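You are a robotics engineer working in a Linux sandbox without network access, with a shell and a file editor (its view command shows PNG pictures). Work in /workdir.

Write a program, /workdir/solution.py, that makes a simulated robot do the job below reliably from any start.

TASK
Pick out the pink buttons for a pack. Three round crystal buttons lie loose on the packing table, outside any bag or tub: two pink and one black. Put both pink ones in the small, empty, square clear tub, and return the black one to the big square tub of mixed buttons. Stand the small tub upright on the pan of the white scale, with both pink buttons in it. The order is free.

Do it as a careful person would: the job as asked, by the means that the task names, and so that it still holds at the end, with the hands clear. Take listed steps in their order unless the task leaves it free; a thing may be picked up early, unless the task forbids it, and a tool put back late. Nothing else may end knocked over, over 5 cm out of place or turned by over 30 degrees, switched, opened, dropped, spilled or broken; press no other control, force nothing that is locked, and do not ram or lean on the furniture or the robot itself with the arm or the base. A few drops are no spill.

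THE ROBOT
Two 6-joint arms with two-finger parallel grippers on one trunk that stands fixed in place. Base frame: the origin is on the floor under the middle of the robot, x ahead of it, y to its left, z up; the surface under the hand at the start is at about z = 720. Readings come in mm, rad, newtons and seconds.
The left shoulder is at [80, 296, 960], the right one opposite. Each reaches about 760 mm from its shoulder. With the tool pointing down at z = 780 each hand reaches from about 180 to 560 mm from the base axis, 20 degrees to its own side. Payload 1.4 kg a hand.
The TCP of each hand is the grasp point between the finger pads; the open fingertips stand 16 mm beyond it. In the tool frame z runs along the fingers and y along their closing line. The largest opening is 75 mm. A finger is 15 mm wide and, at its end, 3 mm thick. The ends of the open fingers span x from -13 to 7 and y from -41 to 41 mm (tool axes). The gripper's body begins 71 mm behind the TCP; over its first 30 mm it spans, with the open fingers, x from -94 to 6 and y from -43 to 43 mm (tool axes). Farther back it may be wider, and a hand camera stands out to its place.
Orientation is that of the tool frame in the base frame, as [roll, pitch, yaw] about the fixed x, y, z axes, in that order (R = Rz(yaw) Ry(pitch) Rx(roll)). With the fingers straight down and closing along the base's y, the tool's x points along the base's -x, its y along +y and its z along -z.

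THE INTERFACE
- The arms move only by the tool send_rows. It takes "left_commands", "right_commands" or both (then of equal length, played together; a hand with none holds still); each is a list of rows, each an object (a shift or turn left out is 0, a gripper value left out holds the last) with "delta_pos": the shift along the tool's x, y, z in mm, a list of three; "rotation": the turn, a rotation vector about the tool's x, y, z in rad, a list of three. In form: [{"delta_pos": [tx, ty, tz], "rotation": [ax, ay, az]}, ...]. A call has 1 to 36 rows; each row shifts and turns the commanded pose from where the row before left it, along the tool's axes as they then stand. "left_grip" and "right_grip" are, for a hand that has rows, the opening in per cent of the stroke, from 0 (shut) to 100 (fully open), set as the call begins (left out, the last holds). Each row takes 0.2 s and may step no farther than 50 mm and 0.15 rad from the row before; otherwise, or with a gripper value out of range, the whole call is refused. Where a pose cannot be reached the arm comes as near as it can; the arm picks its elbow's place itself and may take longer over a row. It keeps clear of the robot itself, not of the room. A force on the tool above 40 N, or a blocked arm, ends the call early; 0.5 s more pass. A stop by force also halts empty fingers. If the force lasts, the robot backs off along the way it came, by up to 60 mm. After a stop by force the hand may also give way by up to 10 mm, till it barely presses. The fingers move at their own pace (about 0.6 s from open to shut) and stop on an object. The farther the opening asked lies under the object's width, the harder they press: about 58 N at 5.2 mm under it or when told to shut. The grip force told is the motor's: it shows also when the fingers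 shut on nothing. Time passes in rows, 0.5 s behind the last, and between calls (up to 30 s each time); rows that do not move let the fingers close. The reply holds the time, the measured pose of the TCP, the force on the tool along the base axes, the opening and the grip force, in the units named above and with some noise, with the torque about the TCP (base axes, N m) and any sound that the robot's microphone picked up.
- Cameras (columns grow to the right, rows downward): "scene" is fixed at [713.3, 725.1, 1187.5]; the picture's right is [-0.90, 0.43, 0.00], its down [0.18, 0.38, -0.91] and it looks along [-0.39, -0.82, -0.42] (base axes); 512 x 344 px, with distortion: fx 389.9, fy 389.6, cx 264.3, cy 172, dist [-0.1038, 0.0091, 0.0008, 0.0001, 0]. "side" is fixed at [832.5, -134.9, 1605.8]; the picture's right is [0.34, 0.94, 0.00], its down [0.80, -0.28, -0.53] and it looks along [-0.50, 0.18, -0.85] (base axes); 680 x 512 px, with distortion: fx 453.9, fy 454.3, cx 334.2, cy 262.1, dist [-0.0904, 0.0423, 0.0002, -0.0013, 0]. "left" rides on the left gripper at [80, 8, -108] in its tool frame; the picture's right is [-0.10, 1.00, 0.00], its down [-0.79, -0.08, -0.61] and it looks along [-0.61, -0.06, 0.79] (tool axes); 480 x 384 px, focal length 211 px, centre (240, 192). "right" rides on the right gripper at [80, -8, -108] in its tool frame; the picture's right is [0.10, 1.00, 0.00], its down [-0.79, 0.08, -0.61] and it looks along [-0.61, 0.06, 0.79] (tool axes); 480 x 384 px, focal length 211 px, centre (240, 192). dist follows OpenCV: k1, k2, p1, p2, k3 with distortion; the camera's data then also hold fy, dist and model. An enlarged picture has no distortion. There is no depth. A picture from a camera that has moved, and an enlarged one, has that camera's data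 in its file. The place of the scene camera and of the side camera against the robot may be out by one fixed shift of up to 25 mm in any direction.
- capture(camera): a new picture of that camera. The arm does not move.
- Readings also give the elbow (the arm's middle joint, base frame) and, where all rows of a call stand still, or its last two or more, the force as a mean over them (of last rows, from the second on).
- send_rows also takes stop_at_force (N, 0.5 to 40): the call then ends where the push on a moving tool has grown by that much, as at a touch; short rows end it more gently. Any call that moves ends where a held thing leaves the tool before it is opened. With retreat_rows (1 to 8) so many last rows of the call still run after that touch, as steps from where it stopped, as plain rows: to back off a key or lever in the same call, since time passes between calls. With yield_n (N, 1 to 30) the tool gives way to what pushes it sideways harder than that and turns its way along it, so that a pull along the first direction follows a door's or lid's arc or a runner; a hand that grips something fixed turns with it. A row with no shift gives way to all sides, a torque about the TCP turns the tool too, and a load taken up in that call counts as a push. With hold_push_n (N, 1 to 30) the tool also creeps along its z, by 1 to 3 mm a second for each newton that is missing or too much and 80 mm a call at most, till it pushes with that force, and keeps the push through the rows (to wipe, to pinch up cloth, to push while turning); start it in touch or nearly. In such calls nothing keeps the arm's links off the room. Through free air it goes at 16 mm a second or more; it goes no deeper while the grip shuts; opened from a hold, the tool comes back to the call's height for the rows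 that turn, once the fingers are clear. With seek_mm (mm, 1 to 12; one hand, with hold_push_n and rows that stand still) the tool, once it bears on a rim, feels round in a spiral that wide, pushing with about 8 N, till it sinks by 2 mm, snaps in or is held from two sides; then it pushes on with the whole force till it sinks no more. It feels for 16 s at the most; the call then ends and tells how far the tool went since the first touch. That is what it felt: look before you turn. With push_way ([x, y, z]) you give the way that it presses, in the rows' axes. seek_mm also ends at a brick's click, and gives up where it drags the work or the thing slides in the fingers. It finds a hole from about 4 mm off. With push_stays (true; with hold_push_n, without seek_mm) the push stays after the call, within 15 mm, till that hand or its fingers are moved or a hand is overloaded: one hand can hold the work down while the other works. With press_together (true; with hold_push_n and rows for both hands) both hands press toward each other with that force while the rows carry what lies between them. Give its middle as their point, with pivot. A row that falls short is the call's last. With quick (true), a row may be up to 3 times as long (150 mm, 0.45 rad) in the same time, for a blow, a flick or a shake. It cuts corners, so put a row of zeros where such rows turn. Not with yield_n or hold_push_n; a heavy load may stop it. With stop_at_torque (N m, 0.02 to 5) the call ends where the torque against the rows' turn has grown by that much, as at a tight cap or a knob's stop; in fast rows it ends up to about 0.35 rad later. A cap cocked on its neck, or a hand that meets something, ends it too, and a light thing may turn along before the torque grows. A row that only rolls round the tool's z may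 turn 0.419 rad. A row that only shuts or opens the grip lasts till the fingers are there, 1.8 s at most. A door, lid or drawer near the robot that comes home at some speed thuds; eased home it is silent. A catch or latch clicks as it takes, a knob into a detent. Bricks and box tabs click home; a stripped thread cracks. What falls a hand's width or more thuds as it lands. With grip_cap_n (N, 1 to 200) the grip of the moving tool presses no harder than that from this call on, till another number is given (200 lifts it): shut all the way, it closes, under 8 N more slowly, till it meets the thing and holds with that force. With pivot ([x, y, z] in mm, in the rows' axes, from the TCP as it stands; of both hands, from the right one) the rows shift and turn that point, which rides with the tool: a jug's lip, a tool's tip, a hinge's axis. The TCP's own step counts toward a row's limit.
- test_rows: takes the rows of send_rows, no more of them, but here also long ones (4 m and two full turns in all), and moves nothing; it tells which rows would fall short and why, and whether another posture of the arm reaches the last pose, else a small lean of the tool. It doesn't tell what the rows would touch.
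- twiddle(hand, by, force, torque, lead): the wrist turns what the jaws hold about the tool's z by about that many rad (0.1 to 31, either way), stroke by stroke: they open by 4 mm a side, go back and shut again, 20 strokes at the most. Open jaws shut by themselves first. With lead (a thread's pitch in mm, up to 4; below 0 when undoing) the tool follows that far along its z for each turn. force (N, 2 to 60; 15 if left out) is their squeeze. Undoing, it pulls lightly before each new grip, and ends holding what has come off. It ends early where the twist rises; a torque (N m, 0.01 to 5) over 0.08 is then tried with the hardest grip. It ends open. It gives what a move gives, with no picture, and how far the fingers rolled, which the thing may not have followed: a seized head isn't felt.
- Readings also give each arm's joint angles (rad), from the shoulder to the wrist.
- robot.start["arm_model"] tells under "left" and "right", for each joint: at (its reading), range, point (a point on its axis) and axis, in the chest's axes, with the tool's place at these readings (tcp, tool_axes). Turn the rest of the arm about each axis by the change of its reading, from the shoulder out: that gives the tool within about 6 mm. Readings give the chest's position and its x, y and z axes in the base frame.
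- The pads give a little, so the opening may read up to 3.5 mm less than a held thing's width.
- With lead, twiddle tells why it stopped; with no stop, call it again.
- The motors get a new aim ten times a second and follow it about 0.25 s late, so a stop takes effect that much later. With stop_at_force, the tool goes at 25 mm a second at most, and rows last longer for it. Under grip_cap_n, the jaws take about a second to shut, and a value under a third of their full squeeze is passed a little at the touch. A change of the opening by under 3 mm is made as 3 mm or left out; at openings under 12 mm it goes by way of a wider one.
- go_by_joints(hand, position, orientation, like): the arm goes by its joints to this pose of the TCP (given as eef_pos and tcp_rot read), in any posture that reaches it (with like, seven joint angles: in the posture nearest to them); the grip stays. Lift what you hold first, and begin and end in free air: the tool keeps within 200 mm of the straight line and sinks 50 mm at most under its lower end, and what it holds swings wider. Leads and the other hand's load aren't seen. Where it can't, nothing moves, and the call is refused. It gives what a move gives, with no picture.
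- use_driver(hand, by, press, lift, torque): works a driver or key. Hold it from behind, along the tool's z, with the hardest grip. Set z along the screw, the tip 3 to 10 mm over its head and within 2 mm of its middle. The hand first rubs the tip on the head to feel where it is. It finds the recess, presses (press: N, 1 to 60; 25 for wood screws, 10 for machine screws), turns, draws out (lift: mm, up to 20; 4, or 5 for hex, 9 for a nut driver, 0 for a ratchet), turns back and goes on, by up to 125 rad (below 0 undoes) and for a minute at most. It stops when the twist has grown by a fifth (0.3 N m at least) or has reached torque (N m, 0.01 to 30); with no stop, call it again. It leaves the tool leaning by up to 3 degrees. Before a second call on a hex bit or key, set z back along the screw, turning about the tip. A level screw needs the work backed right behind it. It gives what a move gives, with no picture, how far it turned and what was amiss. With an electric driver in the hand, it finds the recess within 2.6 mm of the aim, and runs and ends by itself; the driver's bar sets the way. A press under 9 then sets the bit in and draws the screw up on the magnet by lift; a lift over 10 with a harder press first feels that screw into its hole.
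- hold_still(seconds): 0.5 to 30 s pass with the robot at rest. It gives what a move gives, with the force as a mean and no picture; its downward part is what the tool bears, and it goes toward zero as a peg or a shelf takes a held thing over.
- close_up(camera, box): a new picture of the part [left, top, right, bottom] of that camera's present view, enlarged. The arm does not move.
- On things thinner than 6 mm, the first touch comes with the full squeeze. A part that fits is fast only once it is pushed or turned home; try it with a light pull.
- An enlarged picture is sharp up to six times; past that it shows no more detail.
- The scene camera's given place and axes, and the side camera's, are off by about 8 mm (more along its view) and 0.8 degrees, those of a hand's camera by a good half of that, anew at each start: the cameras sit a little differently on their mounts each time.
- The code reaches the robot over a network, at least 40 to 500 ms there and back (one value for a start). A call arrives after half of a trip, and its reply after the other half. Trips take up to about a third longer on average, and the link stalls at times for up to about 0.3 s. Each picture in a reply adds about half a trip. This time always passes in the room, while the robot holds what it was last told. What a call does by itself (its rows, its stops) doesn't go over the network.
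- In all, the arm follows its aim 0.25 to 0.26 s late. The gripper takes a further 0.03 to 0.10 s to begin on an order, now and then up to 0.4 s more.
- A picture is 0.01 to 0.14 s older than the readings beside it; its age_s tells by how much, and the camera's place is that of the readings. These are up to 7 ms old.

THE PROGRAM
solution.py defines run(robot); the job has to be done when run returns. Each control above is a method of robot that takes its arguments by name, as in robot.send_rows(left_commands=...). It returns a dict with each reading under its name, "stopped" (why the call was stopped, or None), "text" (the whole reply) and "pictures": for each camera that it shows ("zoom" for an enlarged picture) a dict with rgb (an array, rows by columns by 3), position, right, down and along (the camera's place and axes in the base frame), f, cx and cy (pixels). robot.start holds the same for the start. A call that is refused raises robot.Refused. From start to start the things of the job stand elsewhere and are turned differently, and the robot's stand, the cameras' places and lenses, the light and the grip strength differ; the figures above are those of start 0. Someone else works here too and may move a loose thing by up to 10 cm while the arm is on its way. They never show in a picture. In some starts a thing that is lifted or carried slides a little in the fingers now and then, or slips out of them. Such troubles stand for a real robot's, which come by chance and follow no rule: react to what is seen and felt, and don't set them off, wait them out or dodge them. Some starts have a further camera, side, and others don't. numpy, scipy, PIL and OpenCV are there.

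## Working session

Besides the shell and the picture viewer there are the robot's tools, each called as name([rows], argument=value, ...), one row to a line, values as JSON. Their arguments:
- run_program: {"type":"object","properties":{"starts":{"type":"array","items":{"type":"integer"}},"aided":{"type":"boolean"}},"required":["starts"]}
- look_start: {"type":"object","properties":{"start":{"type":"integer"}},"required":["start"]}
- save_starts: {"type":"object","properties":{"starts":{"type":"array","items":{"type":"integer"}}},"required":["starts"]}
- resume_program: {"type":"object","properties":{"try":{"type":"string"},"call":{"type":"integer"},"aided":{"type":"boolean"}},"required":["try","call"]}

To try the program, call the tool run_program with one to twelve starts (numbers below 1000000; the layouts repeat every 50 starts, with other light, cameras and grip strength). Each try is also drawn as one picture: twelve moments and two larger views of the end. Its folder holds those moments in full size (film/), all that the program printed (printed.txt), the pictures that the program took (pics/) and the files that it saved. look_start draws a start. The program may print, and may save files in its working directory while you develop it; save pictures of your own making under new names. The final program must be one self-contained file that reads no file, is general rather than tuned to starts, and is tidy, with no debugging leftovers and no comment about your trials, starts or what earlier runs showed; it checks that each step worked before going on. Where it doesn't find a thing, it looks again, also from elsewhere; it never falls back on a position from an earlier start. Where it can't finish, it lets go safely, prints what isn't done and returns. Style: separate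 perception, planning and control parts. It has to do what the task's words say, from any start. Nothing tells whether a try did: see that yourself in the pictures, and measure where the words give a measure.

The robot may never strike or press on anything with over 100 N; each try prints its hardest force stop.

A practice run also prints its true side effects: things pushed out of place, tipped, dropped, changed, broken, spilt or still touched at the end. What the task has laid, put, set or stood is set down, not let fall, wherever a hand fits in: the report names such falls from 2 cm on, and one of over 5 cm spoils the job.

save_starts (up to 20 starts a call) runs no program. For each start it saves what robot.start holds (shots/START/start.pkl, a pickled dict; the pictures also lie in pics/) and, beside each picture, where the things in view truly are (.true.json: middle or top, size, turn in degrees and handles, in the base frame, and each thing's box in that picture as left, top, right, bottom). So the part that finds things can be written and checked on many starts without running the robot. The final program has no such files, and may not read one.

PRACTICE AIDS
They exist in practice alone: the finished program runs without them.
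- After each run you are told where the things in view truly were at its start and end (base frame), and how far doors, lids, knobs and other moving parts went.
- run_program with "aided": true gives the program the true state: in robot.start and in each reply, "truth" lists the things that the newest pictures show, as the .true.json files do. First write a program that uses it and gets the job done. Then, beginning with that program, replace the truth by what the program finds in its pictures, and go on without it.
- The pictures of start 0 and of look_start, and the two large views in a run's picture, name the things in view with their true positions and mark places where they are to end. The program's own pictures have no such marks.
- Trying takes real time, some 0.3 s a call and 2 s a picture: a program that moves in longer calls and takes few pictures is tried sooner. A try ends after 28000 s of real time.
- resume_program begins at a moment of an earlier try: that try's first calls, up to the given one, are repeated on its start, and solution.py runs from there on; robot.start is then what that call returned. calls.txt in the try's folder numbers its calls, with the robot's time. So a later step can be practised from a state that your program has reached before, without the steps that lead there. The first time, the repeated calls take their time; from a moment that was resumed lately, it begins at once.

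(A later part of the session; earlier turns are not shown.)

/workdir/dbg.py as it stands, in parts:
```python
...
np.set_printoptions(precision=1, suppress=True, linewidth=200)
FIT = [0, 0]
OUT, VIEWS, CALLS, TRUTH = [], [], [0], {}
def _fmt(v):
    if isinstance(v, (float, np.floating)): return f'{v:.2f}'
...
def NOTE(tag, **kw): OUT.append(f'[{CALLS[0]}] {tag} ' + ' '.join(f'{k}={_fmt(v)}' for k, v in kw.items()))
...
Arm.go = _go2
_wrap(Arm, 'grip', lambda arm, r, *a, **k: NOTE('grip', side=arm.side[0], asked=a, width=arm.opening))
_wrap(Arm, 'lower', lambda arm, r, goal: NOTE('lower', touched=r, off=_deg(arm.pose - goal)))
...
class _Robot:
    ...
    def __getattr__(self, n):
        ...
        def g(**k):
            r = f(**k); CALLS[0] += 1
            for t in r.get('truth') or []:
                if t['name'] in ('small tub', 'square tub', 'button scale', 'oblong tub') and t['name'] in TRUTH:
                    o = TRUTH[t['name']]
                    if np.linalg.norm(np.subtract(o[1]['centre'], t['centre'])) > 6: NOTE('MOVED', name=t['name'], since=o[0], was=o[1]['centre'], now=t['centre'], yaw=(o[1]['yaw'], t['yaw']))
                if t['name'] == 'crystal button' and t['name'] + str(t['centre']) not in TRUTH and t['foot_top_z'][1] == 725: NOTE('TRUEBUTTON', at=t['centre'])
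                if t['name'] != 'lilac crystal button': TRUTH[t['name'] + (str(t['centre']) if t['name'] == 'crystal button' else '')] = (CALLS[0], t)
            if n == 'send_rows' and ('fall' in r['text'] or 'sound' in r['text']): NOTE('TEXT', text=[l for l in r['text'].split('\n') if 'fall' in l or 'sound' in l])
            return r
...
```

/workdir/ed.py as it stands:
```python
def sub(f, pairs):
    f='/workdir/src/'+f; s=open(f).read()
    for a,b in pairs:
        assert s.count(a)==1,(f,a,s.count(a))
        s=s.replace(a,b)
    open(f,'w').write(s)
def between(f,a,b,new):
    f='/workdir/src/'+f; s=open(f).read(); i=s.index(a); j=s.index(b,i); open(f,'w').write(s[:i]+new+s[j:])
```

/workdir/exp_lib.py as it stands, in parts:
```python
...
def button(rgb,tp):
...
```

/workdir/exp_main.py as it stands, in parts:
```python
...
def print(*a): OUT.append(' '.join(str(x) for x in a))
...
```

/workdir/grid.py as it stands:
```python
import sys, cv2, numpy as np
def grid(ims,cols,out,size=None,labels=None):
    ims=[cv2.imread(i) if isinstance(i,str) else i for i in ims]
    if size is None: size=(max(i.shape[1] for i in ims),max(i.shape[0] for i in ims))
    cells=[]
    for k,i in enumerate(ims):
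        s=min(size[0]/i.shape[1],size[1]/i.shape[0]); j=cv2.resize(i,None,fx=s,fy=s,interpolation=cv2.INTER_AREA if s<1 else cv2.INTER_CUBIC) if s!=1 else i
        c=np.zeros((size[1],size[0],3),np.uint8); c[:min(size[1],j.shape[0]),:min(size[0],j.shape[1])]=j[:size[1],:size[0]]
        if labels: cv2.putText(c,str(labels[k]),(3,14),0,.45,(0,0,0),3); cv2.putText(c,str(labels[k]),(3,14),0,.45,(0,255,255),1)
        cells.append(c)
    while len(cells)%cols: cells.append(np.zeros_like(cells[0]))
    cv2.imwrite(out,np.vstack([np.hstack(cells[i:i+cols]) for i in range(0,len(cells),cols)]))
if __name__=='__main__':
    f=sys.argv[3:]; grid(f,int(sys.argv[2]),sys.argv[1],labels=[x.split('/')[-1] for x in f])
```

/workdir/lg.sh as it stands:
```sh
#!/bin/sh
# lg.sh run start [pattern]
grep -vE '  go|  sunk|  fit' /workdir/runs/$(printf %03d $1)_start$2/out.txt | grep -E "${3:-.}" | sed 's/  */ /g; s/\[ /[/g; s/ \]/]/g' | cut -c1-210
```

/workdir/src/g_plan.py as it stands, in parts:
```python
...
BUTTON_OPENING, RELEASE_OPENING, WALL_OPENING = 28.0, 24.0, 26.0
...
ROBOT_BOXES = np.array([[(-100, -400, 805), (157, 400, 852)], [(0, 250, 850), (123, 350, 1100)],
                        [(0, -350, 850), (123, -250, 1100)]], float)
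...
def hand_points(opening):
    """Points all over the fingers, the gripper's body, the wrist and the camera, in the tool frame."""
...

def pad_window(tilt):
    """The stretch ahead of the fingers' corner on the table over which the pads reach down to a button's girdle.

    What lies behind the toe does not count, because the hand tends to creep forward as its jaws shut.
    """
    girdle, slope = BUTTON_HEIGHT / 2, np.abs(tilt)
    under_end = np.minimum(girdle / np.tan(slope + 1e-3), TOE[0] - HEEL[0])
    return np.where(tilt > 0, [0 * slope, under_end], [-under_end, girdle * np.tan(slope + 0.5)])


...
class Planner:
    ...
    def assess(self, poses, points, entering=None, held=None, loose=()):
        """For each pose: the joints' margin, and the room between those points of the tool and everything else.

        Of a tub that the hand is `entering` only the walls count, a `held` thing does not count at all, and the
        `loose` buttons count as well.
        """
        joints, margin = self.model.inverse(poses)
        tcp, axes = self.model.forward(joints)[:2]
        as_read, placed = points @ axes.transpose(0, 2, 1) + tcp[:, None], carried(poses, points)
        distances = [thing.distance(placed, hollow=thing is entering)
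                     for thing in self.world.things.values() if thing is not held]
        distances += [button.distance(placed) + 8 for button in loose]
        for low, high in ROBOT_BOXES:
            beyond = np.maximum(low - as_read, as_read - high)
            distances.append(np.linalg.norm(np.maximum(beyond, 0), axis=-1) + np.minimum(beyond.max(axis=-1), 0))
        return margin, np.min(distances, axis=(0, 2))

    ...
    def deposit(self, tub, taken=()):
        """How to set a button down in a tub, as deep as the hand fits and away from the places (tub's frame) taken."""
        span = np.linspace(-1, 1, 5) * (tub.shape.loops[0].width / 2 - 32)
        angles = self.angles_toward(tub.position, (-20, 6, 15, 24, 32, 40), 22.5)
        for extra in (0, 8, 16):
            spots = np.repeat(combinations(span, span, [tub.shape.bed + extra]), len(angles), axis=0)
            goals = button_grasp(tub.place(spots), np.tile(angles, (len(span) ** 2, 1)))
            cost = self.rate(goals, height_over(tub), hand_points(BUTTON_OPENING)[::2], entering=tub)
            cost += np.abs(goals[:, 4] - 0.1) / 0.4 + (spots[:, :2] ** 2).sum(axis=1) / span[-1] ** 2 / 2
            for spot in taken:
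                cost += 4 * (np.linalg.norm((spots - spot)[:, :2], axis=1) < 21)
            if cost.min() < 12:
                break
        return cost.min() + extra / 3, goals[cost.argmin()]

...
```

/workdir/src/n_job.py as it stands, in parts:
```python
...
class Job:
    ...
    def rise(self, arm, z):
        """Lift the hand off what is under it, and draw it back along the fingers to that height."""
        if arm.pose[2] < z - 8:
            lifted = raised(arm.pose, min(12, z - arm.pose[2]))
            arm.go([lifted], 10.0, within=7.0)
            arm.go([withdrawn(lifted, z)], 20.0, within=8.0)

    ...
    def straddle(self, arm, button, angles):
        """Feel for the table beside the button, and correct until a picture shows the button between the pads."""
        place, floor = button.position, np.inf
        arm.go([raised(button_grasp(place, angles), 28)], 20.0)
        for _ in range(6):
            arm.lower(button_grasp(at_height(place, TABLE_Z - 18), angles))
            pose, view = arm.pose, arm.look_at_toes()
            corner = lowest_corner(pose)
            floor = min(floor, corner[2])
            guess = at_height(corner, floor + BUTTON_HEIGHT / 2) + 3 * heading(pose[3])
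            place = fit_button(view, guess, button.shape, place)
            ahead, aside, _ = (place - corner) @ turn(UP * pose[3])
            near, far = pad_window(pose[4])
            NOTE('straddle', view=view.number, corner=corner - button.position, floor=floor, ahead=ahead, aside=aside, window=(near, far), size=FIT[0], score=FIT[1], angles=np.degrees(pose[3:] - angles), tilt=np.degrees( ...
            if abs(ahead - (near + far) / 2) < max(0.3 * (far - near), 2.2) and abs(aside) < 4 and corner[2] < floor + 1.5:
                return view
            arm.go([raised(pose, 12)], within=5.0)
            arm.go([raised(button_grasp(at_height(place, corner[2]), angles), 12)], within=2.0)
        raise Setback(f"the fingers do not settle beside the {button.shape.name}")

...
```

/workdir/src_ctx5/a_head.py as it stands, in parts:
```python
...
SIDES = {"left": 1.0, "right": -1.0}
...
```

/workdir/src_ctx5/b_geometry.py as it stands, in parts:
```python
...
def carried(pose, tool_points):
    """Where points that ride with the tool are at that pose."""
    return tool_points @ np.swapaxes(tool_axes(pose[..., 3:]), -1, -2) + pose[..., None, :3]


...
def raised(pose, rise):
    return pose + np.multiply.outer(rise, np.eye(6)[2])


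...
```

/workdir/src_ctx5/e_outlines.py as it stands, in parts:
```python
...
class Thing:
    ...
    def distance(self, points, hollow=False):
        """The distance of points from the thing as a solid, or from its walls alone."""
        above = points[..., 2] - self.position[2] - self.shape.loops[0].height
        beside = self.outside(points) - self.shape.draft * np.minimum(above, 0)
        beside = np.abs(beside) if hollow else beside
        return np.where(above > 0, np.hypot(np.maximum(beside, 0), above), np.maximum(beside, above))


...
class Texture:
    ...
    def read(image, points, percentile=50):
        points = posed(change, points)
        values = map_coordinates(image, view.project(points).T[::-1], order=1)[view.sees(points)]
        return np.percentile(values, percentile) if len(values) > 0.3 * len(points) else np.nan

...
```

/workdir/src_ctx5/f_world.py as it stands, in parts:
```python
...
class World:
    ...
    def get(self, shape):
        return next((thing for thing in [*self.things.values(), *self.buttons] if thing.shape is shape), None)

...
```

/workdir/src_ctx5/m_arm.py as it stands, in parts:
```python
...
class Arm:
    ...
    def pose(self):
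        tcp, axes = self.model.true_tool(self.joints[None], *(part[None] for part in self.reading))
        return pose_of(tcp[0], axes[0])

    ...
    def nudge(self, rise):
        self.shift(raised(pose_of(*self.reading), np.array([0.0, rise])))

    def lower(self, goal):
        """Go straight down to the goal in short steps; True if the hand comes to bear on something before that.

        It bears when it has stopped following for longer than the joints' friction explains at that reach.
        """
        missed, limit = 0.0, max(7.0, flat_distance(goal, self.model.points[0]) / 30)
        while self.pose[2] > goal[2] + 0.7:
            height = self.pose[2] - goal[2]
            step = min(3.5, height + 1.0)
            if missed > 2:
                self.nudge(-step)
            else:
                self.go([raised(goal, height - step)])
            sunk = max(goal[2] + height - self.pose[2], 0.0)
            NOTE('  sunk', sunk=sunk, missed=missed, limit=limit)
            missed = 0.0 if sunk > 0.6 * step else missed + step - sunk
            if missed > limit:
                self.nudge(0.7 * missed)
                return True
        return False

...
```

```bash
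cd /workdir; echo 68; grep -B14 -A22 SETBACK runs/024_start68/out.txt | grep -v '  fit' | sed 's/  */ /g' | cut -c1-190; echo; echo 81; grep -B22 -A12 SETBACK runs/024_start81/out.txt | sed 's/  */ /g' | cut -c1-190
```

```text
68
[172] sunk sunk=1.91 missed=0.00 limit=15.43
[172] go side=l n=1 to=[503.3 166.1 742.4 -1.7 28. 0. ] d=4.02 miss_before=[ 2. -0.2 1.6 -0. 0.6 -0. ]
[173] sunk sunk=5.23 missed=1.59 limit=15.43
[173] go side=l n=1 to=[503.3 166.1 737.2 -1.7 28. 0. ] d=4.46 miss_before=[-2.6 0.9 -1.7 0.2 -0.6 0. ]
[174] sunk sunk=3.50 missed=0.00 limit=15.43
[174] go side=l n=1 to=[503.3 166.1 733.7 -1.7 28. 0. ] d=3.81 miss_before=[-1.4 0.5 -0. -0.1 -0.4 -0. ]
[175] sunk sunk=0.10 missed=0.00 limit=15.43
[176] sunk sunk=0.00 missed=3.40 limit=15.43
[177] sunk sunk=0.12 missed=6.89 limit=15.43
[178] sunk sunk=0.10 missed=10.28 limit=15.43
[179] sunk sunk=0.12 missed=13.67 limit=15.43
[180] lower touched=True off=[-1.4 0.1 17.8 -0.1 -0.5 0.2]
[181] straddle view=29 corner=[-3.9 0.2 -0.2] floor=719.76 ahead=2.84 aside=-1.21 window=[0. 4.8] size=0.92 score=0.78 angles=[-0.1 -0.5 0.2] tilt=27.49
[182] SETBACK why=the left arm was stopped: stopped in row 1 (left hand): the held thing left the tool; the commanded pose is now the measured one
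[182] go side=l n=1 to=[509.5 164.6 733.7 -1.6 29.4 -0.1] d=3.50 miss_before=[ 6.2 -1.5 3.5 0.1 1.4 -0.1]
[183] sunk sunk=0.30 missed=0.00 limit=15.64
[184] sunk sunk=0.01 missed=3.20 limit=15.64
[185] sunk sunk=0.00 missed=6.69 limit=15.64
[186] sunk sunk=0.20 missed=10.19 limit=15.64
[187] sunk sunk=0.12 missed=13.49 limit=15.64
[188] lower touched=True off=[-0.2 -0.1 17.6 0. -0. -0. ]
[189] grip side=l asked=[24.] width=24.00
[189] go side=l n=1 to=[509.4 162.3 749.3 -1.8 29.5 -0.4] d=12.00 miss_before=[-0.1 -2.3 3.6 -0.2 0.1 -0.4]
[190] go side=l n=1 to=[509.4 162.3 749.3 -1.8 29.5 -0.4] d=10.44 miss_before=[ -1.4 1.4 -10.2 0.1 -0.4 0.3]
[191] go side=l n=1 to=[463.8 164.3 830. -1.8 29.5 -0.4] d=91.59 miss_before=[-0.2 0.7 1.2 0. -0. 0.1]
[192] grip side=r asked=[24.] width=24.00
[193] grip side=l asked=[28.] width=27.90
[193] go side=l n=1 to=[498. 167.9 852.9 -16.7 10. 0. ] d=38.52 miss_before=[ 2.5 -0. 1.4 0. 0.2 -0. ]
[196] sight view=30 thing=black button ok=True at=[476.3 174.6 720. ] moved=[-30.7 8.6 0. ] turned=0.00
[196] go side=l n=1 to=[473.5 186.5 815. -76.8 8. 0. ] d=48.81 miss_before=[-1.6 1.2 1.5 0.3 -0.2 -0. ]
[198] sight view=31 thing=black button ok=True at=[476.5 173.7 720. ] moved=[ 0.2 -0.8 0. ] turned=0.00
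[198] go side=l n=1 to=[476.2 175. 764.8 -76.8 8. 0. ] d=49.41 miss_before=[ 0.4 -0.9 -2. -0.1 0.1 0.1]
[199] go side=l n=1 to=[476.2 175. 766.2 -76.8 8. 0. ] d=3.75 miss_before=[ 0.7 1.1 4.9 -0.2 0.3 0.1]
[200] sunk sunk=4.75 missed=0.00 limit=14.48
[200] go side=l n=1 to=[476.2 175. 761.5 -76.8 8. 0. ] d=3.57 miss_before=[ 0.6 -0.3 -1.2 0.2 -0.4 0. ]
[201] sunk sunk=2.50 missed=0.00 limit=14.48

81
[94] go side=l n=1 to=[312.8 178.8 769.6 -2.8 6. 0. ] d=39.86 miss_before=[-0.8 0.6 0.2 0.1 0.1 0.2]
[95] go side=l n=1 to=[315.7 178.6 767.9 -2.8 6. 0. ] d=4.77 miss_before=[-0.3 -0.5 1.7 0.3 0.5 -0.1]
[96] sunk sunk=3.60 missed=0.00 limit=9.44
[96] go side=l n=1 to=[315.7 178.6 764.3 -2.8 6. 0. ] d=3.51 miss_before=[-0.2 0.1 -0.1 -0.1 -0.5 -0.2]
[97] sunk sunk=2.33 missed=0.00 limit=9.44
[97] go side=l n=1 to=[315.7 178.6 761.9 -2.8 6. 0. ] d=4.61 miss_before=[ 2.5 -1.6 1.2 -0.2 0.4 -0.2]
[98] sunk sunk=4.25 missed=0.00 limit=9.44
[98] go side=l n=1 to=[315.7 178.6 757.7 -2.8 6. 0. ] d=4.04 miss_before=[-2. 0.3 -0.8 0.1 -0.1 0.1]
[99] sunk sunk=4.33 missed=0.00 limit=9.44
[99] go side=l n=1 to=[315.7 178.6 753.3 -2.8 6. 0. ] d=3.62 miss_before=[ 0.4 0.8 -0.8 0.3 -0.3 0.2]
[100] sunk sunk=2.63 missed=0.00 limit=9.44
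[100] go side=l n=1 to=[315.7 178.6 750.7 -2.8 6. 0. ] d=3.80 miss_before=[ 1. -1.1 0.9 -0.2 0.3 -0. ]
[101] sunk sunk=3.49 missed=0.00 limit=9.44
[101] go side=l n=1 to=[315.7 178.6 747.2 -2.8 6. 0. ] d=3.70 miss_before=[-0.9 0.8 0. -0. 0.2 -0. ]
[102] sunk sunk=2.79 missed=0.00 limit=9.44
[102] go side=l n=1 to=[315.7 178.6 744.4 -2.8 6. 0. ] d=3.56 miss_before=[-0.2 0.6 0.7 0.1 -0.4 0.3]
[103] sunk sunk=0.85 missed=0.00 limit=9.44
[104] sunk sunk=0.23 missed=2.65 limit=9.44
[105] sunk sunk=0.19 missed=5.92 limit=9.44
[106] sunk sunk=0.29 missed=9.23 limit=9.44
[107] lower touched=True off=[-1.3 0.6 19.2 -0.1 -0.4 -0.2]
[107] set_down corner=[-18.2 14. 10.3] opening=11.90
[108] SETBACK why=the left arm was stopped: stopped in row 1 (left hand): the force on the tool passed its limit at 40 N (the readings are from after the stop); the commanded pose is now the
[108] grip side=l asked=[24.] width=19.10
[108] go side=l n=1 to=[317.5 176.7 765.8 -3. 6. -0.5] d=12.00 miss_before=[ 1.8 -1.9 9.4 -0.3 0. -0.5]
[109] go side=l n=1 to=[310.8 177.7 830. -3. 6. -0.5] d=67.89 miss_before=[-4.2 2. -3.6 0.2 -1.1 0.4]
[110] go side=l n=1 to=[295.5 187.5 908.4 -25.5 10. 0. ] d=80.99 miss_before=[ 1. -2.2 -0. -0.4 0.3 -0.1]
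[113] sight view=21 thing=small tub ok=True at=[330.2 170.4 720. ] moved=[-0. -0.4 0. ] turned=0.04
[113] packed view=21 places=[[-7.4 7.5 5. ]]
[114] grip side=r asked=[28.] width=28.10
[114] go side=l n=2 to=[250. 430. 980. 25. 0. 0.] d=257.46 miss_before=[ 2.4 0.4 -1.7 0.1 0.2 -0. ]
[115] go side=r n=1 to=[333.8 -93.6 851.3 36.7 10. 0. ] d=369.78 miss_before=[-2.4 -0.2 -2.4 0.5 -0.4 -0.1]
[118] sight view=22 thing=pink button ok=True at=[341.8 -89.3 720. ] moved=[-0.5 0.3 0. ] turned=0.00
[118] go side=r n=1 to=[331.9 -96.6 815. 36.8 8. 0. ] d=38.24 miss_before=[-1.8 -0.5 1.8 -0.2 0.3 0.3]
[120] sight view=23 thing=pink button ok=True at=[341.8 -89.3 720. ] moved=[ 0. -0. 0.] turned=0.00
```

```bash
cd /workdir; ls runs/024_start81 runs/024_start81/film; sed -n 100,112p runs/024_start81/calls.txt | cut -c1-260; ./lg.sh 24 81 'straddle|grip|set_down|lower' | head -20
```

```text
runs/024_start81:
calls.txt
film
film.png
out.txt
pics
printed.txt
solution.py
views.pkl

runs/024_start81/film:
00_0s.png
01_18s.png
02_35s.png
03_86s.png
04_103s.png
05_121s.png
06_145s.png
07_174s.png
08_205s.png
09_254s.png
10_299s.png
11_345s.png
100 136.5 s send_rows
101 137.4 s send_rows
102 138.3 s send_rows
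103 139.8 s send_rows
104 140.7 s send_rows
105 141.6 s send_rows
106 142.5 s send_rows
107 143.4 s send_rows
108 144.6 s send_rows
109 145.7 s send_rows
110 147.2 s send_rows
111 148.9 s send_rows
112 149.1 s close_up
[0] grip side=l asked=[75.] width=75.10
[25] grip side=r asked=[75.] width=75.10
[51] grip side=l asked=[28.] width=28.10
[72] lower touched=True off=[-1.3 -0.7 20.1 -0.3 -0.4 -0.4]
[73] straddle view=18 corner=[-3. 1.1 2.1] floor=722.10 ahead=-1.27 aside=0.27 window=[0. 4.8] size=0.98 score=0.80 angles=[-0.3 -0.4 -0.4] tilt=27.62
[86] lower touched=True off=[-1.2 -1.7 20. -0.2 -0.2 -0.3]
[87] straddle view=19 corner=[-6.4 2.2 2.] floor=722.01 ahead=1.74 aside=1.90 window=[0. 4.7] size=0.98 score=0.79 angles=[-0.2 -0.2 -0.3] tilt=27.78
[88] grip side=l asked=[0.] width=12.40
[107] lower touched=True off=[-1.3 0.6 19.2 -0.1 -0.4 -0.2]
[107] set_down corner=[-18.2 14. 10.3] opening=11.90
[108] grip side=l asked=[24.] width=19.10
[114] grip side=r asked=[28.] width=28.10
[133] lower touched=True off=[0. -0.3 23.3 -0. -0.3 -0.1]
[134] straddle view=24 corner=[-4.9 -3.9 5.4] floor=725.36 ahead=2.40 aside=0.20 window=[0. 12.] size=0.96 score=0.92 angles=[-0. -0.3 -0.1] tilt=7.66
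[146] lower touched=True off=[0.1 -0.3 23.4 0.1 -0.2 0.2]
[147] straddle view=25 corner=[-7.8 -6.2 5.4] floor=725.36 ahead=6.32 aside=-0.24 window=[0. 12.] size=0.96 score=0.91 angles=[0.1 -0.2 0.2] tilt=7.85
[148] grip side=r asked=[0.] width=12.80
[171] lower touched=True off=[-0.4 2.1 17.1 -0.2 0.2 -0.1]
[171] set_down corner=[-22.3 -13.7 8.1] opening=12.80
[172] grip side=r asked=[24.] width=23.80
```

```bash
cd /workdir; python - <<'E'
from ed import *
sub('m_arm.py',[("""            NOTE('  sunk', sunk=sunk, missed=missed, limit=limit)
""","""            NOTE('  sunk', sunk=sunk, missed=missed, limit=limit, force=FORCE[self.side], at=self.pose[:3])
"""),("""                self.nudge(0.7 * missed)
""","""                self.nudge(missed)
                NOTE('  eased', missed=missed, force=FORCE[self.side], at=self.pose[:3])
""")])
s=open('dbg.py').read()
s=s.replace("FIT = [0, 0]\n","FIT = [0, 0]\nFORCE = {}\n").replace("r = f(**k); CALLS[0] += 1\n","r = f(**k); CALLS[0] += 1\n            FORCE.update({s: np.array(r[s + '_force']) for s in SIDES if s + '_force' in r})\n")
s=s.replace("asked=a, width=arm.opening))","asked=a, width=arm.opening, force=FORCE.get(arm.side), at=arm.pose[:3]))")
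open('dbg.py','w').write(s)
E
./build.sh
```

```text
1564 solution.py
```

run_program(starts=[81,68,110])

```text
start 81: the program ran to its end; ended at 373 s after 291 calls; force stops 0; side effects: none; picture: runs/025_start81/film.png
truly, at the start (base frame, mm): crystal button middle [479.0, 157.0, 723.0], turned -168.0 degrees; small tub middle [335.0, 170.0, 745.0], turned -164.0 degrees; crystal button middle [347.0, -89.0, 723.0], turned -141.0 degrees; button scale pan top [528.0, -180.0, 738.0], turned -90.0 degrees; crystal button middle [510.0, 355.0, 723.0], turned -143.0 degrees; square tub middle [625.0, 64.0, 754.0], turned -162.0 degrees; button scale tare button middle [424.0, -235.0, 739.0], slid to -0.0 (shut 0.0, open 2.0); button scale middle [510.0, -180.0, 729.0], turned -90.0 degrees; lilac crystal button middle [603.0, 287.0, 723.0], turned -6.0 degrees; lilac crystal button middle [614.0, 261.0, 723.0], turned 26.0 degrees; lilac crystal button middle [616.0, 280.0, 723.0], turned 4.0 degrees; lilac crystal button middle [617.0, 296.0, 723.0], turned -76.0 degrees; lilac crystal button middle [534.0, 474.0, 729.0], turned 42.0 degrees; lilac crystal button middle [525.0, 484.0, 728.0], turned 84.0 degrees; lilac crystal button middle [628.0, 268.0, 723.0], turned 86.0 degrees; lilac crystal button middle [548.0, 476.0, 732.0], turned -13.0 degrees
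truly, at the end (base frame, mm): crystal button middle [517.0, -168.0, 745.0], turned 86.0 degrees; small tub middle [528.0, -178.0, 763.0], turned 179.0 degrees; crystal button middle [505.0, -190.0, 745.0], turned -91.0 degrees; button scale pan top [528.0, -180.0, 738.0], turned -90.0 degrees; crystal button middle [573.0, 114.0, 736.0], turned 39.0 degrees; square tub middle [624.0, 66.0, 754.0], turned -163.0 degrees; button scale tare button middle [424.0, -235.0, 739.0], slid to -0.0 (shut 0.0, open 2.0); lilac crystal button middle [525.0, 484.0, 728.0], turned 84.0 degrees; lilac crystal button middle [524.0, 499.0, 728.0], turned 55.0 degrees; lilac crystal button middle [534.0, 474.0, 729.0], turned 42.0 degrees; crystal button middle [523.0, 534.0, 727.0], turned -24.0 degrees; lilac crystal button middle [539.0, 487.0, 729.0], turned -66.0 degrees; lilac crystal button middle [538.0, 500.0, 730.0], turned 84.0 degrees; lilac crystal button middle [548.0, 476.0, 732.0], turned -13.0 degrees; narrow zip bag of seven lilac buttons middle [554.0, 488.0, 735.0], its own corners [[507.0, 511.0, 730.0], [510.0, 459.0, 729.0], [603.0, 464.0, 738.0], [599.0, 517.0, 739.0]], 100% lying open; lilac crystal button middle [551.0, 495.0, 732.0], turned -43.0 degrees
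truly, parts that move: button scale tare button slides from 0 (shut) to 2 (open) mm: -0 at the start, -0 to -0 on the way, -0 at the end
Setback: the left arm was stopped: stopped in row 2 (left hand): the held thing left the tool; the commanded pose is now the measured one.
Done.

start 68: the program ran to its end; ended at 319 s after 257 calls; force stops 0; side effects: none; picture: runs/025_start68/film.png
truly, at the start (base frame, mm): crystal button middle [518.0, 318.0, 723.0], turned 35.0 degrees; small tub middle [234.0, 89.0, 745.0], turned -101.0 degrees; crystal button middle [240.0, -73.0, 723.0], turned -99.0 degrees; button scale pan top [528.0, -180.0, 738.0], turned -90.0 degrees; crystal button middle [492.0, 166.0, 723.0], turned -10.0 degrees; square tub middle [631.0, 104.0, 754.0], turned -91.0 degrees; button scale tare button middle [424.0, -235.0, 739.0], slid to -0.0 (shut 0.0, open 2.0); button scale middle [510.0, -180.0, 729.0], turned -90.0 degrees; lilac crystal button middle [524.0, 499.0, 728.0], turned 55.0 degrees; crystal button middle [523.0, 534.0, 727.0], turned -24.0 degrees; lilac crystal button middle [525.0, 484.0, 728.0], turned 84.0 degrees; crystal button middle [524.0, 549.0, 727.0], turned -37.0 degrees; lilac crystal button middle [522.0, 584.0, 728.0], turned -72.0 degrees; lilac crystal button middle [538.0, 500.0, 730.0], turned 84.0 degrees; crystal button middle [522.0, 610.0, 728.0], turned -18.0 degrees; lilac crystal button middle [529.0, 598.0, 728.0], turned -48.0 degrees
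truly, at the end (base frame, mm): crystal button middle [548.0, -184.0, 745.0], turned -134.0 degrees; small tub middle [526.0, -174.0, 763.0], turned 164.0 degrees; crystal button middle [519.0, -173.0, 745.0], turned 178.0 degrees; button scale pan top [528.0, -180.0, 738.0], turned -90.0 degrees; crystal button middle [602.0, 139.0, 741.0], turned 14.0 degrees; square tub middle [631.0, 104.0, 754.0], turned -91.0 degrees; button scale tare button middle [424.0, -235.0, 739.0], slid to -0.0 (shut 0.0, open 2.0); lilac crystal button middle [525.0, 484.0, 728.0], turned 84.0 degrees; lilac crystal button middle [524.0, 499.0, 728.0], turned 55.0 degrees; crystal button middle [523.0, 534.0, 727.0], turned -24.0 degrees; lilac crystal button middle [538.0, 500.0, 730.0], turned 84.0 degrees; crystal button middle [524.0, 549.0, 727.0], turned -37.0 degrees; narrow zip bag of seven lilac buttons middle [554.0, 488.0, 735.0], its own corners [[507.0, 511.0, 730.0], [510.0, 459.0, 729.0], [603.0, 464.0, 738.0], [599.0, 517.0, 739.0]], 100% lying open; lilac crystal button middle [551.0, 495.0, 732.0], turned -43.0 degrees; lilac crystal button middle [522.0, 584.0, 728.0], turned -72.0 degrees; lilac crystal button middle [551.0, 530.0, 733.0], turned -53.0 degrees
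truly, parts that move: button scale tare button slides from 0 (shut) to 2 (open) mm: -0 at the start, -0 to -0 on the way, -0 at the end
Done.

start 110: the program ran to its end; ended at 314 s after 252 calls; force stops 0; side effects: none; picture: runs/025_start110/film.png
truly, at the start (base frame, mm): crystal button middle [388.0, 259.0, 723.0], turned 161.0 degrees; small tub middle [232.0, 158.0, 745.0], turned 147.0 degrees; crystal button middle [225.0, 3.0, 723.0], turned 53.0 degrees; button scale pan top [528.0, -130.0, 738.0], turned -90.0 degrees; crystal button middle [677.0, 261.0, 723.0], turned 87.0 degrees; square tub middle [601.0, 90.0, 754.0], turned -83.0 degrees; button scale tare button middle [424.0, -185.0, 739.0], slid to -0.0 (shut 0.0, open 2.0); button scale middle [510.0, -130.0, 729.0], turned -90.0 degrees; lilac crystal button middle [603.0, 337.0, 723.0], turned -6.0 degrees; lilac crystal button middle [614.0, 311.0, 723.0], turned 26.0 degrees; lilac crystal button middle [616.0, 330.0, 723.0], turned 4.0 degrees; lilac crystal button middle [617.0, 346.0, 723.0], turned -76.0 degrees; lilac crystal button middle [628.0, 318.0, 723.0], turned 86.0 degrees; small zip bag middle [634.0, 337.0, 724.0], its own corners [[582.0, 346.0, 725.0], [607.0, 292.0, 725.0], [687.0, 327.0, 722.0], [662.0, 382.0, 721.0]], 100% lying open; lilac crystal button middle [631.0, 351.0, 723.0], turned -36.0 degrees; lilac crystal button middle [636.0, 337.0, 723.0], turned -86.0 degrees
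truly, at the end (base frame, mm): crystal button middle [531.0, -142.0, 745.0], turned 27.0 degrees; small tub middle [532.0, -128.0, 763.0], turned 88.0 degrees; crystal button middle [555.0, -131.0, 745.0], turned 0.0 degrees; button scale pan top [528.0, -130.0, 738.0], turned -90.0 degrees; crystal button middle [568.0, 126.0, 736.0], turned 81.0 degrees; square tub middle [601.0, 90.0, 754.0], turned -83.0 degrees; button scale tare button middle [424.0, -185.0, 739.0], slid to -0.0 (shut 0.0, open 2.0); lilac crystal button middle [538.0, 550.0, 730.0], turned 84.0 degrees; narrow zip bag of seven lilac buttons middle [554.0, 538.0, 735.0], its own corners [[507.0, 561.0, 730.0], [510.0, 509.0, 729.0], [603.0, 514.0, 738.0], [599.0, 567.0, 739.0]], 100% lying open; narrow zip bag of lilac buttons and one blue middle [558.0, 538.0, 727.0], its own corners [[606.0, 514.0, 729.0], [603.0, 567.0, 729.0], [510.0, 562.0, 726.0], [513.0, 509.0, 725.0]], 100% lying open; narrow zip bag of eight lilac buttons middle [550.0, 592.0, 734.0], its own corners [[597.0, 568.0, 728.0], [594.0, 621.0, 729.0], [502.0, 616.0, 738.0], [505.0, 563.0, 737.0]], 100% lying open; oblong tub middle [552.0, 592.0, 745.0], turned -87.0 degrees; narrow zip bag of blue buttons middle [553.0, 592.0, 727.0], its own corners [[505.0, 616.0, 729.0], [508.0, 563.0, 729.0], [601.0, 569.0, 726.0], [598.0, 621.0, 726.0]], 100% lying open; lilac crystal button middle [535.0, 636.0, 730.0], turned -35.0 degrees; lilac crystal button middle [553.0, 636.0, 734.0], turned 51.0 degrees; lilac crystal button middle [603.0, 337.0, 723.0], turned -6.0 degrees
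truly, parts that move: button scale tare button slides from 0 (shut) to 2 (open) mm: -0 at the start, -0 to -0 on the way, -0 at the end
Done.
```

```bash
cd /workdir; cat > t34.py <<'E'
import sys,re,glob,numpy as np
def arr(l,k): return np.array(re.search(k+r'=\[([^\]]*)\]',l).group(1).split(),float)
for d in sorted(glob.glob(f'runs/{int(sys.argv[1]):03d}_*')):
    L=open(d+'/out.txt').read().split('\n'); print(d)
    for i,l in enumerate(L):
        if 'eased' in l:
            s=L[i-1]; free=[x for x in L[max(i-14,0):i] if 'sunk=' in x and 'missed=0.00' in x]
            o=f"{l.split()[0]:6s} m{float(re.search('missed=([0-9.]+)',l).group(1)):3.0f} Fz free {arr(free[-1],'force')[2] if free else 0:5.1f} peak {arr(s,'force')[2]:5.1f} eased {arr(l,'force')[2]:5.1f} d={np.round(arr(l,'at')-arr(s,'at'),1)}"
            for x in L[i+1:i+7]:
                if '  go' in x: break
                if 'straddle' in x: o+=' '+' '.join(re.search(r'ahead=\S+',x).group(0,)[:10].split())+' t'+re.search(r'tilt=(\S+)',x).group(1)[:4]
                if 'set_down' in x: o+=f" dz={arr(x,'corner')[2]}"
                if 'grip' in x and 'at=' in x: o+=f" grip d={np.round(arr(x,'at')-arr(l,'at'),1)} w={re.search('width=([0-9.]+)',x).group(1)}"; break
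                if 'SETBACK' in x: o+=' SETBACK'
            print('  ',re.sub(' +',' ',o))
E
python t34.py 25; grep -B6 -A10 SETBACK runs/025_start81/out.txt | sed 's/  */ /g' | cut -c1-190
```

```text
runs/025_start110
   [69] m 13 Fz free 3.9 peak 11.6 eased 2.2 d=[ 0.1 -0.2 0.9] ahead=3.74 t7.71 grip d=[-0.9 0.3 -0.2] w=12.60
   [88] m 8 Fz free 5.6 peak 16.6 eased 2.5 d=[0. 0. 0.5] dz=6.6 grip d=[ 0.7 -0.2 -0.1] w=23.80
   [113] m 12 Fz free 6.3 peak 11.9 eased 4.3 d=[ 0.1 -0.3 0.6] ahead=4.73 t7.90 grip d=[ 0.5 0. -0.1] w=13.30
   [132] m 8 Fz free 1.0 peak 19.8 eased 1.3 d=[ 0. -0.2 0.5] dz=4.4 grip d=[ 0.5 -0.2 0.5] w=24.10
   [162] m 23 Fz free 3.2 peak 8.2 eased 1.3 d=[-0.2 0.1 1.7] ahead=-1.5 t32.8
   [181] m 23 Fz free 3.0 peak 9.0 eased 2.1 d=[-0.1 -0.6 1.3] ahead=2.26 t32.7 grip d=[0.4 1. 0.1] w=13.30
   [241] m 16 Fz free 0.1 peak 5.8 eased -0.6 d=[-2.2 -0.4 1.4] grip d=[ 0.3 -0.1 -2.9] w=25.50
runs/025_start68
   [68] m 12 Fz free 3.3 peak 13.8 eased 1.7 d=[ 0.4 -0.3 0.5] ahead=-0.4 t8.66
   [79] m 10 Fz free 6.3 peak 14.4 eased 3.1 d=[ 0.2 -0.2 0.5] ahead=6.28 t7.91 grip d=[0.1 0.5 0. ] w=12.90
   [101] m 16 Fz free 4.5 peak 11.2 eased 3.5 d=[ 0.1 -0.1 0.8] dz=8.0 grip d=[ 1. -0.1 0.4] w=24.00
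   [130] m 17 Fz free 2.9 peak 7.7 eased 1.6 d=[-0.1 0.8 0.8] ahead=4.60 t7.75 grip d=[ 0.5 0.1 -0.2] w=12.90
   [153] m 9 Fz free 4.3 peak 12.0 eased 3.1 d=[ 0.1 -0.1 0.3] dz=5.4 grip d=[1.3 0.4 0.2] w=23.70
   [180] m 17 Fz free 4.2 peak 13.2 eased 2.6 d=[ 0. -0.2 0.7] ahead=1.64 t28.0 grip d=[ 1.1 -0.1 -0.1] w=12.90
   [246] m 17 Fz free 3.8 peak 7.1 eased 1.2 d=[0.1 0. 0.9] grip d=[ 0.8 -0.1 -2.3] w=25.50
runs/025_start81
   [73] m 16 Fz free 5.1 peak 13.6 eased 4.5 d=[-0.1 0.2 1.3] ahead=-3.9 t28.2
   [90] m 16 Fz free 4.7 peak 14.7 eased 2.1 d=[0.2 0.2 1.3] ahead=3.06 t28.0 grip d=[ 2.1 -0.6 0.3] w=11.90
   [117] m 18 Fz free 0.7 peak 10.2 eased 1.2 d=[-0.1 0.1 1.2] ahead=-8.2 t-12. grip d=[-0.9 0.4 -0.5] w=12.80
   [138] m 11 Fz free 6.7 peak 14.2 eased 3.2 d=[-0.1 0.4 0.6] dz=7.3 grip d=[-0.1 0.4 -0.1] w=23.80
   [163] m 13 Fz free 5.4 peak 12.3 eased 2.5 d=[ 0.3 -0.2 0.8] ahead=3.92 t7.59 grip d=[0.2 1.5 0.1] w=12.80
   [188] m 20 Fz free 2.7 peak 7.6 eased 0.0 d=[0.2 0.7 1.4] dz=9.1 grip d=[ 0.2 0.5 -0.3] w=23.60
   [218] m 18 Fz free 2.1 peak 10.0 eased 2.8 d=[-0.1 0.1 1.1] ahead=7.05 t7.68 grip d=[0.8 0.5 0. ] w=13.00
   [280] m 16 Fz free 3.3 peak 7.6 eased 2.7 d=[0.2 0.1 0.9] grip d=[-1.3 0.3 -2.6] w=26.50
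[90] eased missed=15.89 force=[ 2.2 -0.4 2.1] at=[468.3 162.8 739.8]
[90] lower touched=True off=[-0.8 -0.3 20.4 0.1 0.1 -0.8]
[91] fit a=None
[91] straddle view=19 corner=[-6.9 4. 2.4] floor=722.40 ahead=3.06 aside=1.28 window=[0. 4.7] size=0.98 score=0.78 angles=[ 0.1 0.1 -0.8] tilt=28.06
[92] grip side=l asked=[0.] width=11.90 force=[-1.3 0.6 4.8] at=[470.4 162.2 740.1]
[92] go side=l n=1 to=[470.9 162. 750.9 -48.8 28.6 -0.5] d=12.00 miss_before=[ 1.7 -1.1 2.4 0.1 0.6 -0.5]
[93] SETBACK why=the left arm was stopped: stopped in row 2 (left hand): the held thing left the tool; the commanded pose is now the measured one
[94] grip side=l asked=[24.] width=23.90 force=[ 0.2 -0.2 0. ] at=[468.7 163.5 744.5]
[94] go side=l n=1 to=[468.7 163.5 756.5 -48.7 28. -0.6] d=12.00 miss_before=[-2.1 1.5 -6.4 0.2 -0.6 -0.2]
[95] go side=l n=1 to=[443.5 193.4 830. -48.7 28. -0.6] d=85.10 miss_before=[-0.5 0.3 -2.4 -0.1 -0.2 -0.1]
[96] grip side=r asked=[75.] width=75.10 force=[-0.6 0. 0.3] at=[ 247.2 -429.2 977.6]
[97] grip side=l asked=[28.] width=28.10 force=[ 3.4 -1.4 -1.1] at=[445.5 192.6 830.9]
[97] go side=l n=1 to=[461.9 161. 856.9 -18.9 10. 0. ] d=44.02 miss_before=[ 1.9 -0.9 0.9 -0. 0.1 0.2]
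[100] sight view=20 thing=pink button ok=True at=[479.9 150.3 720. ] moved=[ 4.1 -7.3 0. ] turned=0.00
[100] go side=l n=1 to=[481.5 170.1 815. 85.4 -12. 0. ] d=49.67 miss_before=[-1.9 0. 2. -0.4 0.2 0. ]
[102] sight view=21 thing=pink button ok=True at=[480.9 150.4 720. ] moved=[1. 0. 0.] turned=0.00
[102] go side=l n=1 to=[481.2 153.6 764.7 85.4 -12. 0. ] d=49.81 miss_before=[-1. 0.1 -3.4 0.1 0.4 0.5]
```

```bash
cd /workdir; cat sv.py | head -50; python sv.py 25 81 18 19
```

```text
"""sv.py run start views... : show logged views with the believed things drawn in"""
from dev import *
from grid import grid
def logged(run,s):
    st,L=pickle.load(open(f'runs/{int(run):03d}_start{s}/views.pkl','rb')); return st,L
def mkview(st,l,errors=None):
    m=ArmModel(st,l['side']); m.errors=l['errors'] if errors is None else errors; return HandView(l['picture'],m,l['joints'],l['opening'])
SH={s.name:s for s in(SMALL_TUB,BIG_TUB,SCALE,OBLONG_TUB)}
if __name__=='__main__':
    st,L=logged(*sys.argv[1:3]); ims=[];lab=[]
    for k in map(int,sys.argv[3:]):
        l=L[k]; v=mkview(st,l); im=v.rgb[...,::-1].copy()
        for n,(p,y) in l['things'].items(): draw(im,v,Thing(SH[n],p,y))
        for n,p in l['buttons']: q=v.project(p+2.5*UP); cv2.circle(im,(int(q[0]),int(q[1])),14,(0,255,0),1)
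        if im.shape[1]<900: im=np.hstack([im,np.zeros_like(im)]) if any(L[int(j)]['picture']['rgb'].shape[1]>900 for j in sys.argv[3:]) else im
        ims.append(im); lab.append(f"{k} {l['side']} call {l['call']} "+str(np.r_[v.tcp,np.degrees(pose_of(v.tcp,v.tool)[3:])].round()))
    wide=ims[0].shape[1]>900
    grid(ims,2 if wide else 3,'v/a.png',size=(720,288) if wide else (480,384),labels=lab)
```

View /workdir/v/a.png

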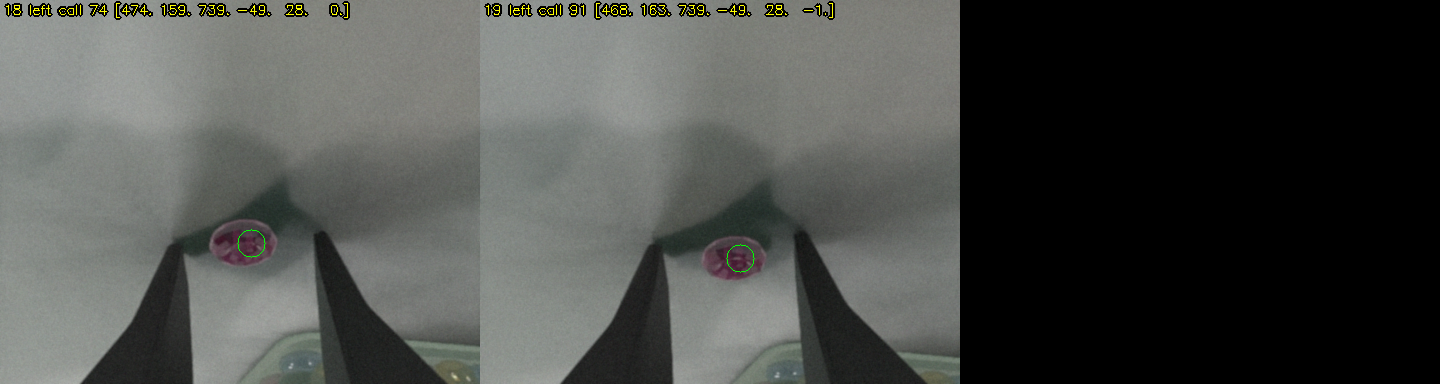

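```bash
cd /workdir; cp src_ctx5/g_plan.py src/g_plan.py; python - <<'E'
from ed import *
sub('m_arm.py',[("self.nudge(missed)","self.nudge(0.9 * missed)")])
sub('n_job.py',[("max(0.3 * (far - near), 2.2)","0.3 * (far - near)")])
E
./build.sh; grep -A45 'thing=big tub' runs/024_start122/out.txt | head -62 | sed 's/  */ /g' | cut -c1-150
```

```text
1561 solution.py
[241] sight view=32 thing=big tub ok=True at=[717.6 -16. 720. ] moved=[10.9 -2.9 0. ] turned=1.22
[241] go side=l n=1 to=[610.9 86.8 827. -24.6 40. 0. ] d=10.13 miss_before=[ 0.2 -0.6 3. -0. 0.6 -0. ]
[242] go side=l n=1 to=[639.3 73.7 789.8 -24.6 40. 0. ] d=50.26 miss_before=[-1.1 0.5 1.1 -0.2 0.1 0.2]
[243] go side=l n=1 to=[660.7 63.9 791.3 -24.6 40. 0. ] d=20.59 miss_before=[ 3.3 -0.5 5.1 0.1 0.7 -0. ]
[244] sunk sunk=14.85 missed=0.00 limit=21.52
[244] go side=l n=1 to=[660.7 63.9 776.5 -24.6 40. 0. ] d=5.96 miss_before=[ -4.4 1.9 -11.4 -0. -2.1 -0.1]
[245] sunk sunk=0.00 missed=0.00 limit=21.52
[246] sunk sunk=2.04 missed=3.50 limit=21.52
[247] sunk sunk=0.19 missed=4.96 limit=21.52
[248] sunk sunk=6.06 missed=8.27 limit=21.52
[248] go side=l n=1 to=[660.7 63.9 780.6 -24.6 40. 0. ] d=6.64 miss_before=[ 5.2 -2.2 7.6 -0. 2.3 0.2]
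[249] sunk sunk=9.34 missed=0.00 limit=21.52
[249] go side=l n=1 to=[660.7 63.9 771.2 -24.6 40. 0. ] d=3.91 miss_before=[ 1.1 -1.4 -5.8 -0.1 0.5 -0.1]
[250] sunk sunk=1.17 missed=0.00 limit=21.52
[251] sunk sunk=0.00 missed=2.33 limit=21.52
[252] sunk sunk=0.69 missed=5.83 limit=21.52
[253] sunk sunk=0.74 missed=8.63 limit=21.52
[254] sunk sunk=0.44 missed=11.02 limit=21.52
[255] sunk sunk=0.34 missed=12.97 limit=21.52
[255] lower touched=False off=[ 2.8 -2.9 0.6 0. 1.2 -0.3]
[256] set_down corner=[61.9 59.8 31.7] opening=12.90
[257] grip side=l asked=[24.] width=24.10
[257] grip side=l asked=[24.] width=24.10
[257] go side=l n=1 to=[668.8 57.2 779.6 -24.7 42.4 -0.3] d=12.00 miss_before=[ 8.1 -6.8 -3.6 -0.1 2.4 -0.3]
[258] go side=l n=1 to=[668.8 57.2 779.6 -24.7 42.4 -0.3] d=10.68 miss_before=[ -2. 0.5 -10.5 0.2 -0.6 -0. ]
[259] go side=l n=1 to=[668.8 57.2 779.6 -24.7 42.4 -0.3] d=9.76 miss_before=[-3.7 1.4 -8.9 0.1 -1.1 -0. ]
[260] go side=l n=1 to=[627.1 76.7 830. -24.7 42.4 -0.3] d=66.95 miss_before=[-5.6 2.3 -3.3 -0.4 -1.7 0.1]
[261] go side=l n=1 to=[575.3 53.8 887.3 -25.7 40. 0. ] d=85.17 miss_before=[ 1.8 -1.3 -5.3 0. 1.2 0.1]
[264] sight view=33 thing=big tub ok=True at=[692.1 -3.8 720. ] moved=[-25.5 12.2 0. ] turned=1.18
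[265] grip side=r asked=[26.] width=26.90
[265] go side=l n=1 to=[250. 430. 980. 25. 0. 0.] d=501.25 miss_before=[ 0.2 6. 2. 0.4 -1.3 0.5]
[266] go side=r n=1 to=[ 504.5 -284.1 948.4 2.3 20. 0. ] d=292.52 miss_before=[ 5. -3.6 -0.4 -0.5 0.2 0.2]
[269] sight view=34 thing=scale ok=True at=[ 608.8 -276.8 720. ] moved=[0.7 1. 0. ] turned=-0.09
[269] go side=r n=1 to=[469.9 -34.5 902.8 32.9 10. 0. ] d=253.95 miss_before=[-1.8 2.4 2.3 -0.2 0.5 0.2]
[272] sight view=35 thing=small tub ok=True at=[498.1 -15.4 720. ] moved=[-0. 0.4 0. ] turned=0.01
[272] go side=r n=1 to=[481.2 -70.8 809. -10. 8. 6. ] d=104.64 miss_before=[ 4.2 -0.6 4.3 0.2 0.1 -0.6]
[274] sight view=36 thing=small tub ok=True at=[498.1 -15.3 720. ] moved=[-0. 0.1 0. ] turned=0.22
[274] go side=r n=1 to=[481.4 -70.7 809. -9.8 8. 6. ] d=5.12 miss_before=[-0.3 -0.7 -5. 0.5 -0.6 -0. ]
[275] go side=r n=1 to=[481.4 -70.7 809. -9.8 8. 6. ] d=2.59 miss_before=[-1.4 0. -2.2 -0.2 -0.1 -0.1]
[276] go side=r n=1 to=[489.3 -66.7 759. -9.8 8. 6. ] d=50.48 miss_before=[-1.2 -0.9 -0.6 -0.2 -0.2 -0.1]
[277] go side=r n=1 to=[489.3 -66.7 759. -9.8 8. 6. ] d=7.53 miss_before=[1.4 1.4 7.3 0.1 0.5 0.1]
[279] pinch view=37 off=[ 1.3 -0. -0.2 -0.1 0. 0.5] pinch=[489.3 -66.7 759. -9.8 8. 6. ]
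[280] grip side=r asked=[ 0. 15.] width=2.40
[281] pinched view=38
[281] go side=r n=1 to=[491. -67.7 780.8 -9.8 8. 6. ] d=22.00 miss_before=[ 1.8 -1. -0.2 -0.2 0. 0.5]
[282] go side=r n=1 to=[491. -67.7 780.8 -9.8 8. 6. ] d=9.70 miss_before=[-3.1 -2.7 -8.8 -0.3 -0.8 -1. ]
[284] lifted opening=2.40 view=39
[284] go side=r n=2 to=[ 587.5 -312.2 798.8 -50.2 8. 6. ] d=263.75 miss_before=[1.2 1. 2.8 0.1 0.2 0.6]
[285] go side=r n=1 to=[ 587.5 -312.2 798.8 -50.2 8. 6. ] d=7.02 miss_before=[ 1.5 4.8 4.9 0.4 0.6 -0.1]
[287] carried opening=2.40 view=40
[287] go side=r n=1 to=[ 587.5 -312.2 794. -50.2 8. 6. ] d=3.70 miss_before=[ 1. 0.7 -1.3 -0.1 0.1 0. ]
[288] sunk sunk=7.50 missed=0.00 limit=17.59
[288] go side=r n=1 to=[ 587.5 -312.2 786.5 -50.2 8. 6. ] d=3.94 miss_before=[-1.7 -0.7 -4. -0.3 -0.5 0. ]
[289] sunk sunk=0.00 missed=0.00 limit=17.59
[290] sunk sunk=0.65 missed=3.50 limit=17.59
[291] sunk sunk=2.89 missed=6.35 limit=17.59
[291] go side=r n=1 to=[ 587.5 -312.2 783.3 -50.2 8. 6. ] d=4.18 miss_before=[ 2.2 -0.7 0.2 0.2 0.5 0.2]
[292] sunk sunk=7.88 missed=0.00 limit=17.59
[292] go side=r n=1 to=[ 587.5 -312.2 775.4 -50.2 8. 6. ] d=3.95 miss_before=[-1.8 0.5 -4.4 0.1 -0.2 -0.1]
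[293] sunk sunk=0.29 missed=0.00 limit=17.59
[294] sunk sunk=1.73 missed=3.21 limit=17.59
[295] sunk sunk=1.79 missed=4.98 limit=17.59
```

```bash
cd /workdir; python - <<'E'
from ed import *
sub('g_plan.py',[('''def pad_window(tilt):''','''def distance_from_robot(points):
    beyond = np.maximum(ROBOT_BOXES[:, 0] - points[..., None, :], points[..., None, :] - ROBOT_BOXES[:, 1])
    return (np.linalg.norm(np.maximum(beyond, 0), axis=-1) + np.minimum(beyond.max(axis=-1), 0)).min(axis=-1)


def headroom(pose):
    """How far the hand may go straight up, which is the safest way out from among things, and not near the robot."""
    return 40.0 if distance_from_robot(carried(raised(pose, 40.0), hand_points(BUTTON_OPENING))).min() > 40 else 12.0


def pad_window(tilt):'''),
('''        distances += [button.distance(placed) + 8 for button in loose]
        for low, high in ROBOT_BOXES:
            beyond = np.maximum(low - as_read, as_read - high)
            distances.append(np.linalg.norm(np.maximum(beyond, 0), axis=-1) + np.minimum(beyond.max(axis=-1), 0))
''','''        distances += [button.distance(placed) + 8 for button in loose] + [distance_from_robot(as_read)]
'''),("for extra in (0, 8, 16):","for extra in (0, 8, 16, 24):")])
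sub('n_job.py',[("raised(arm.pose, min(12, z - arm.pose[2]))","raised(arm.pose, min(headroom(arm.pose), z - arm.pose[2]))")])
E
./build.sh; python t25.py 22 37 35 | cut -c1-200
```

```text
1568 solution.py
22 |r  0.0 y  34 t  8 r 42 v3 |l  1.3 y  -7 t 13 r 88 v3 |l  5.4 y  -3 t 33 r132 v3 || l 1.4 r 1.3 B19.6 t 40 z33 T 5.0
37 |r  0.0 y  40 t  8 r 26 v3 |l  5.4 y -15 t 33 r 46 v3 |l  0.3 y -17 t  8 r 64 v3 || l 0.6 r 0.9 B 7.7 t 40 z9 T 4.5
35 |r  1.5 y  72 t 13 r 22 v3 |l  1.8 y  -6 t 18 r 62 v3 |l  0.4 y   4 t  8 r127 v3 || l 0.4 r 1.3 B 3.9 t 32 z9 T 4.3
```

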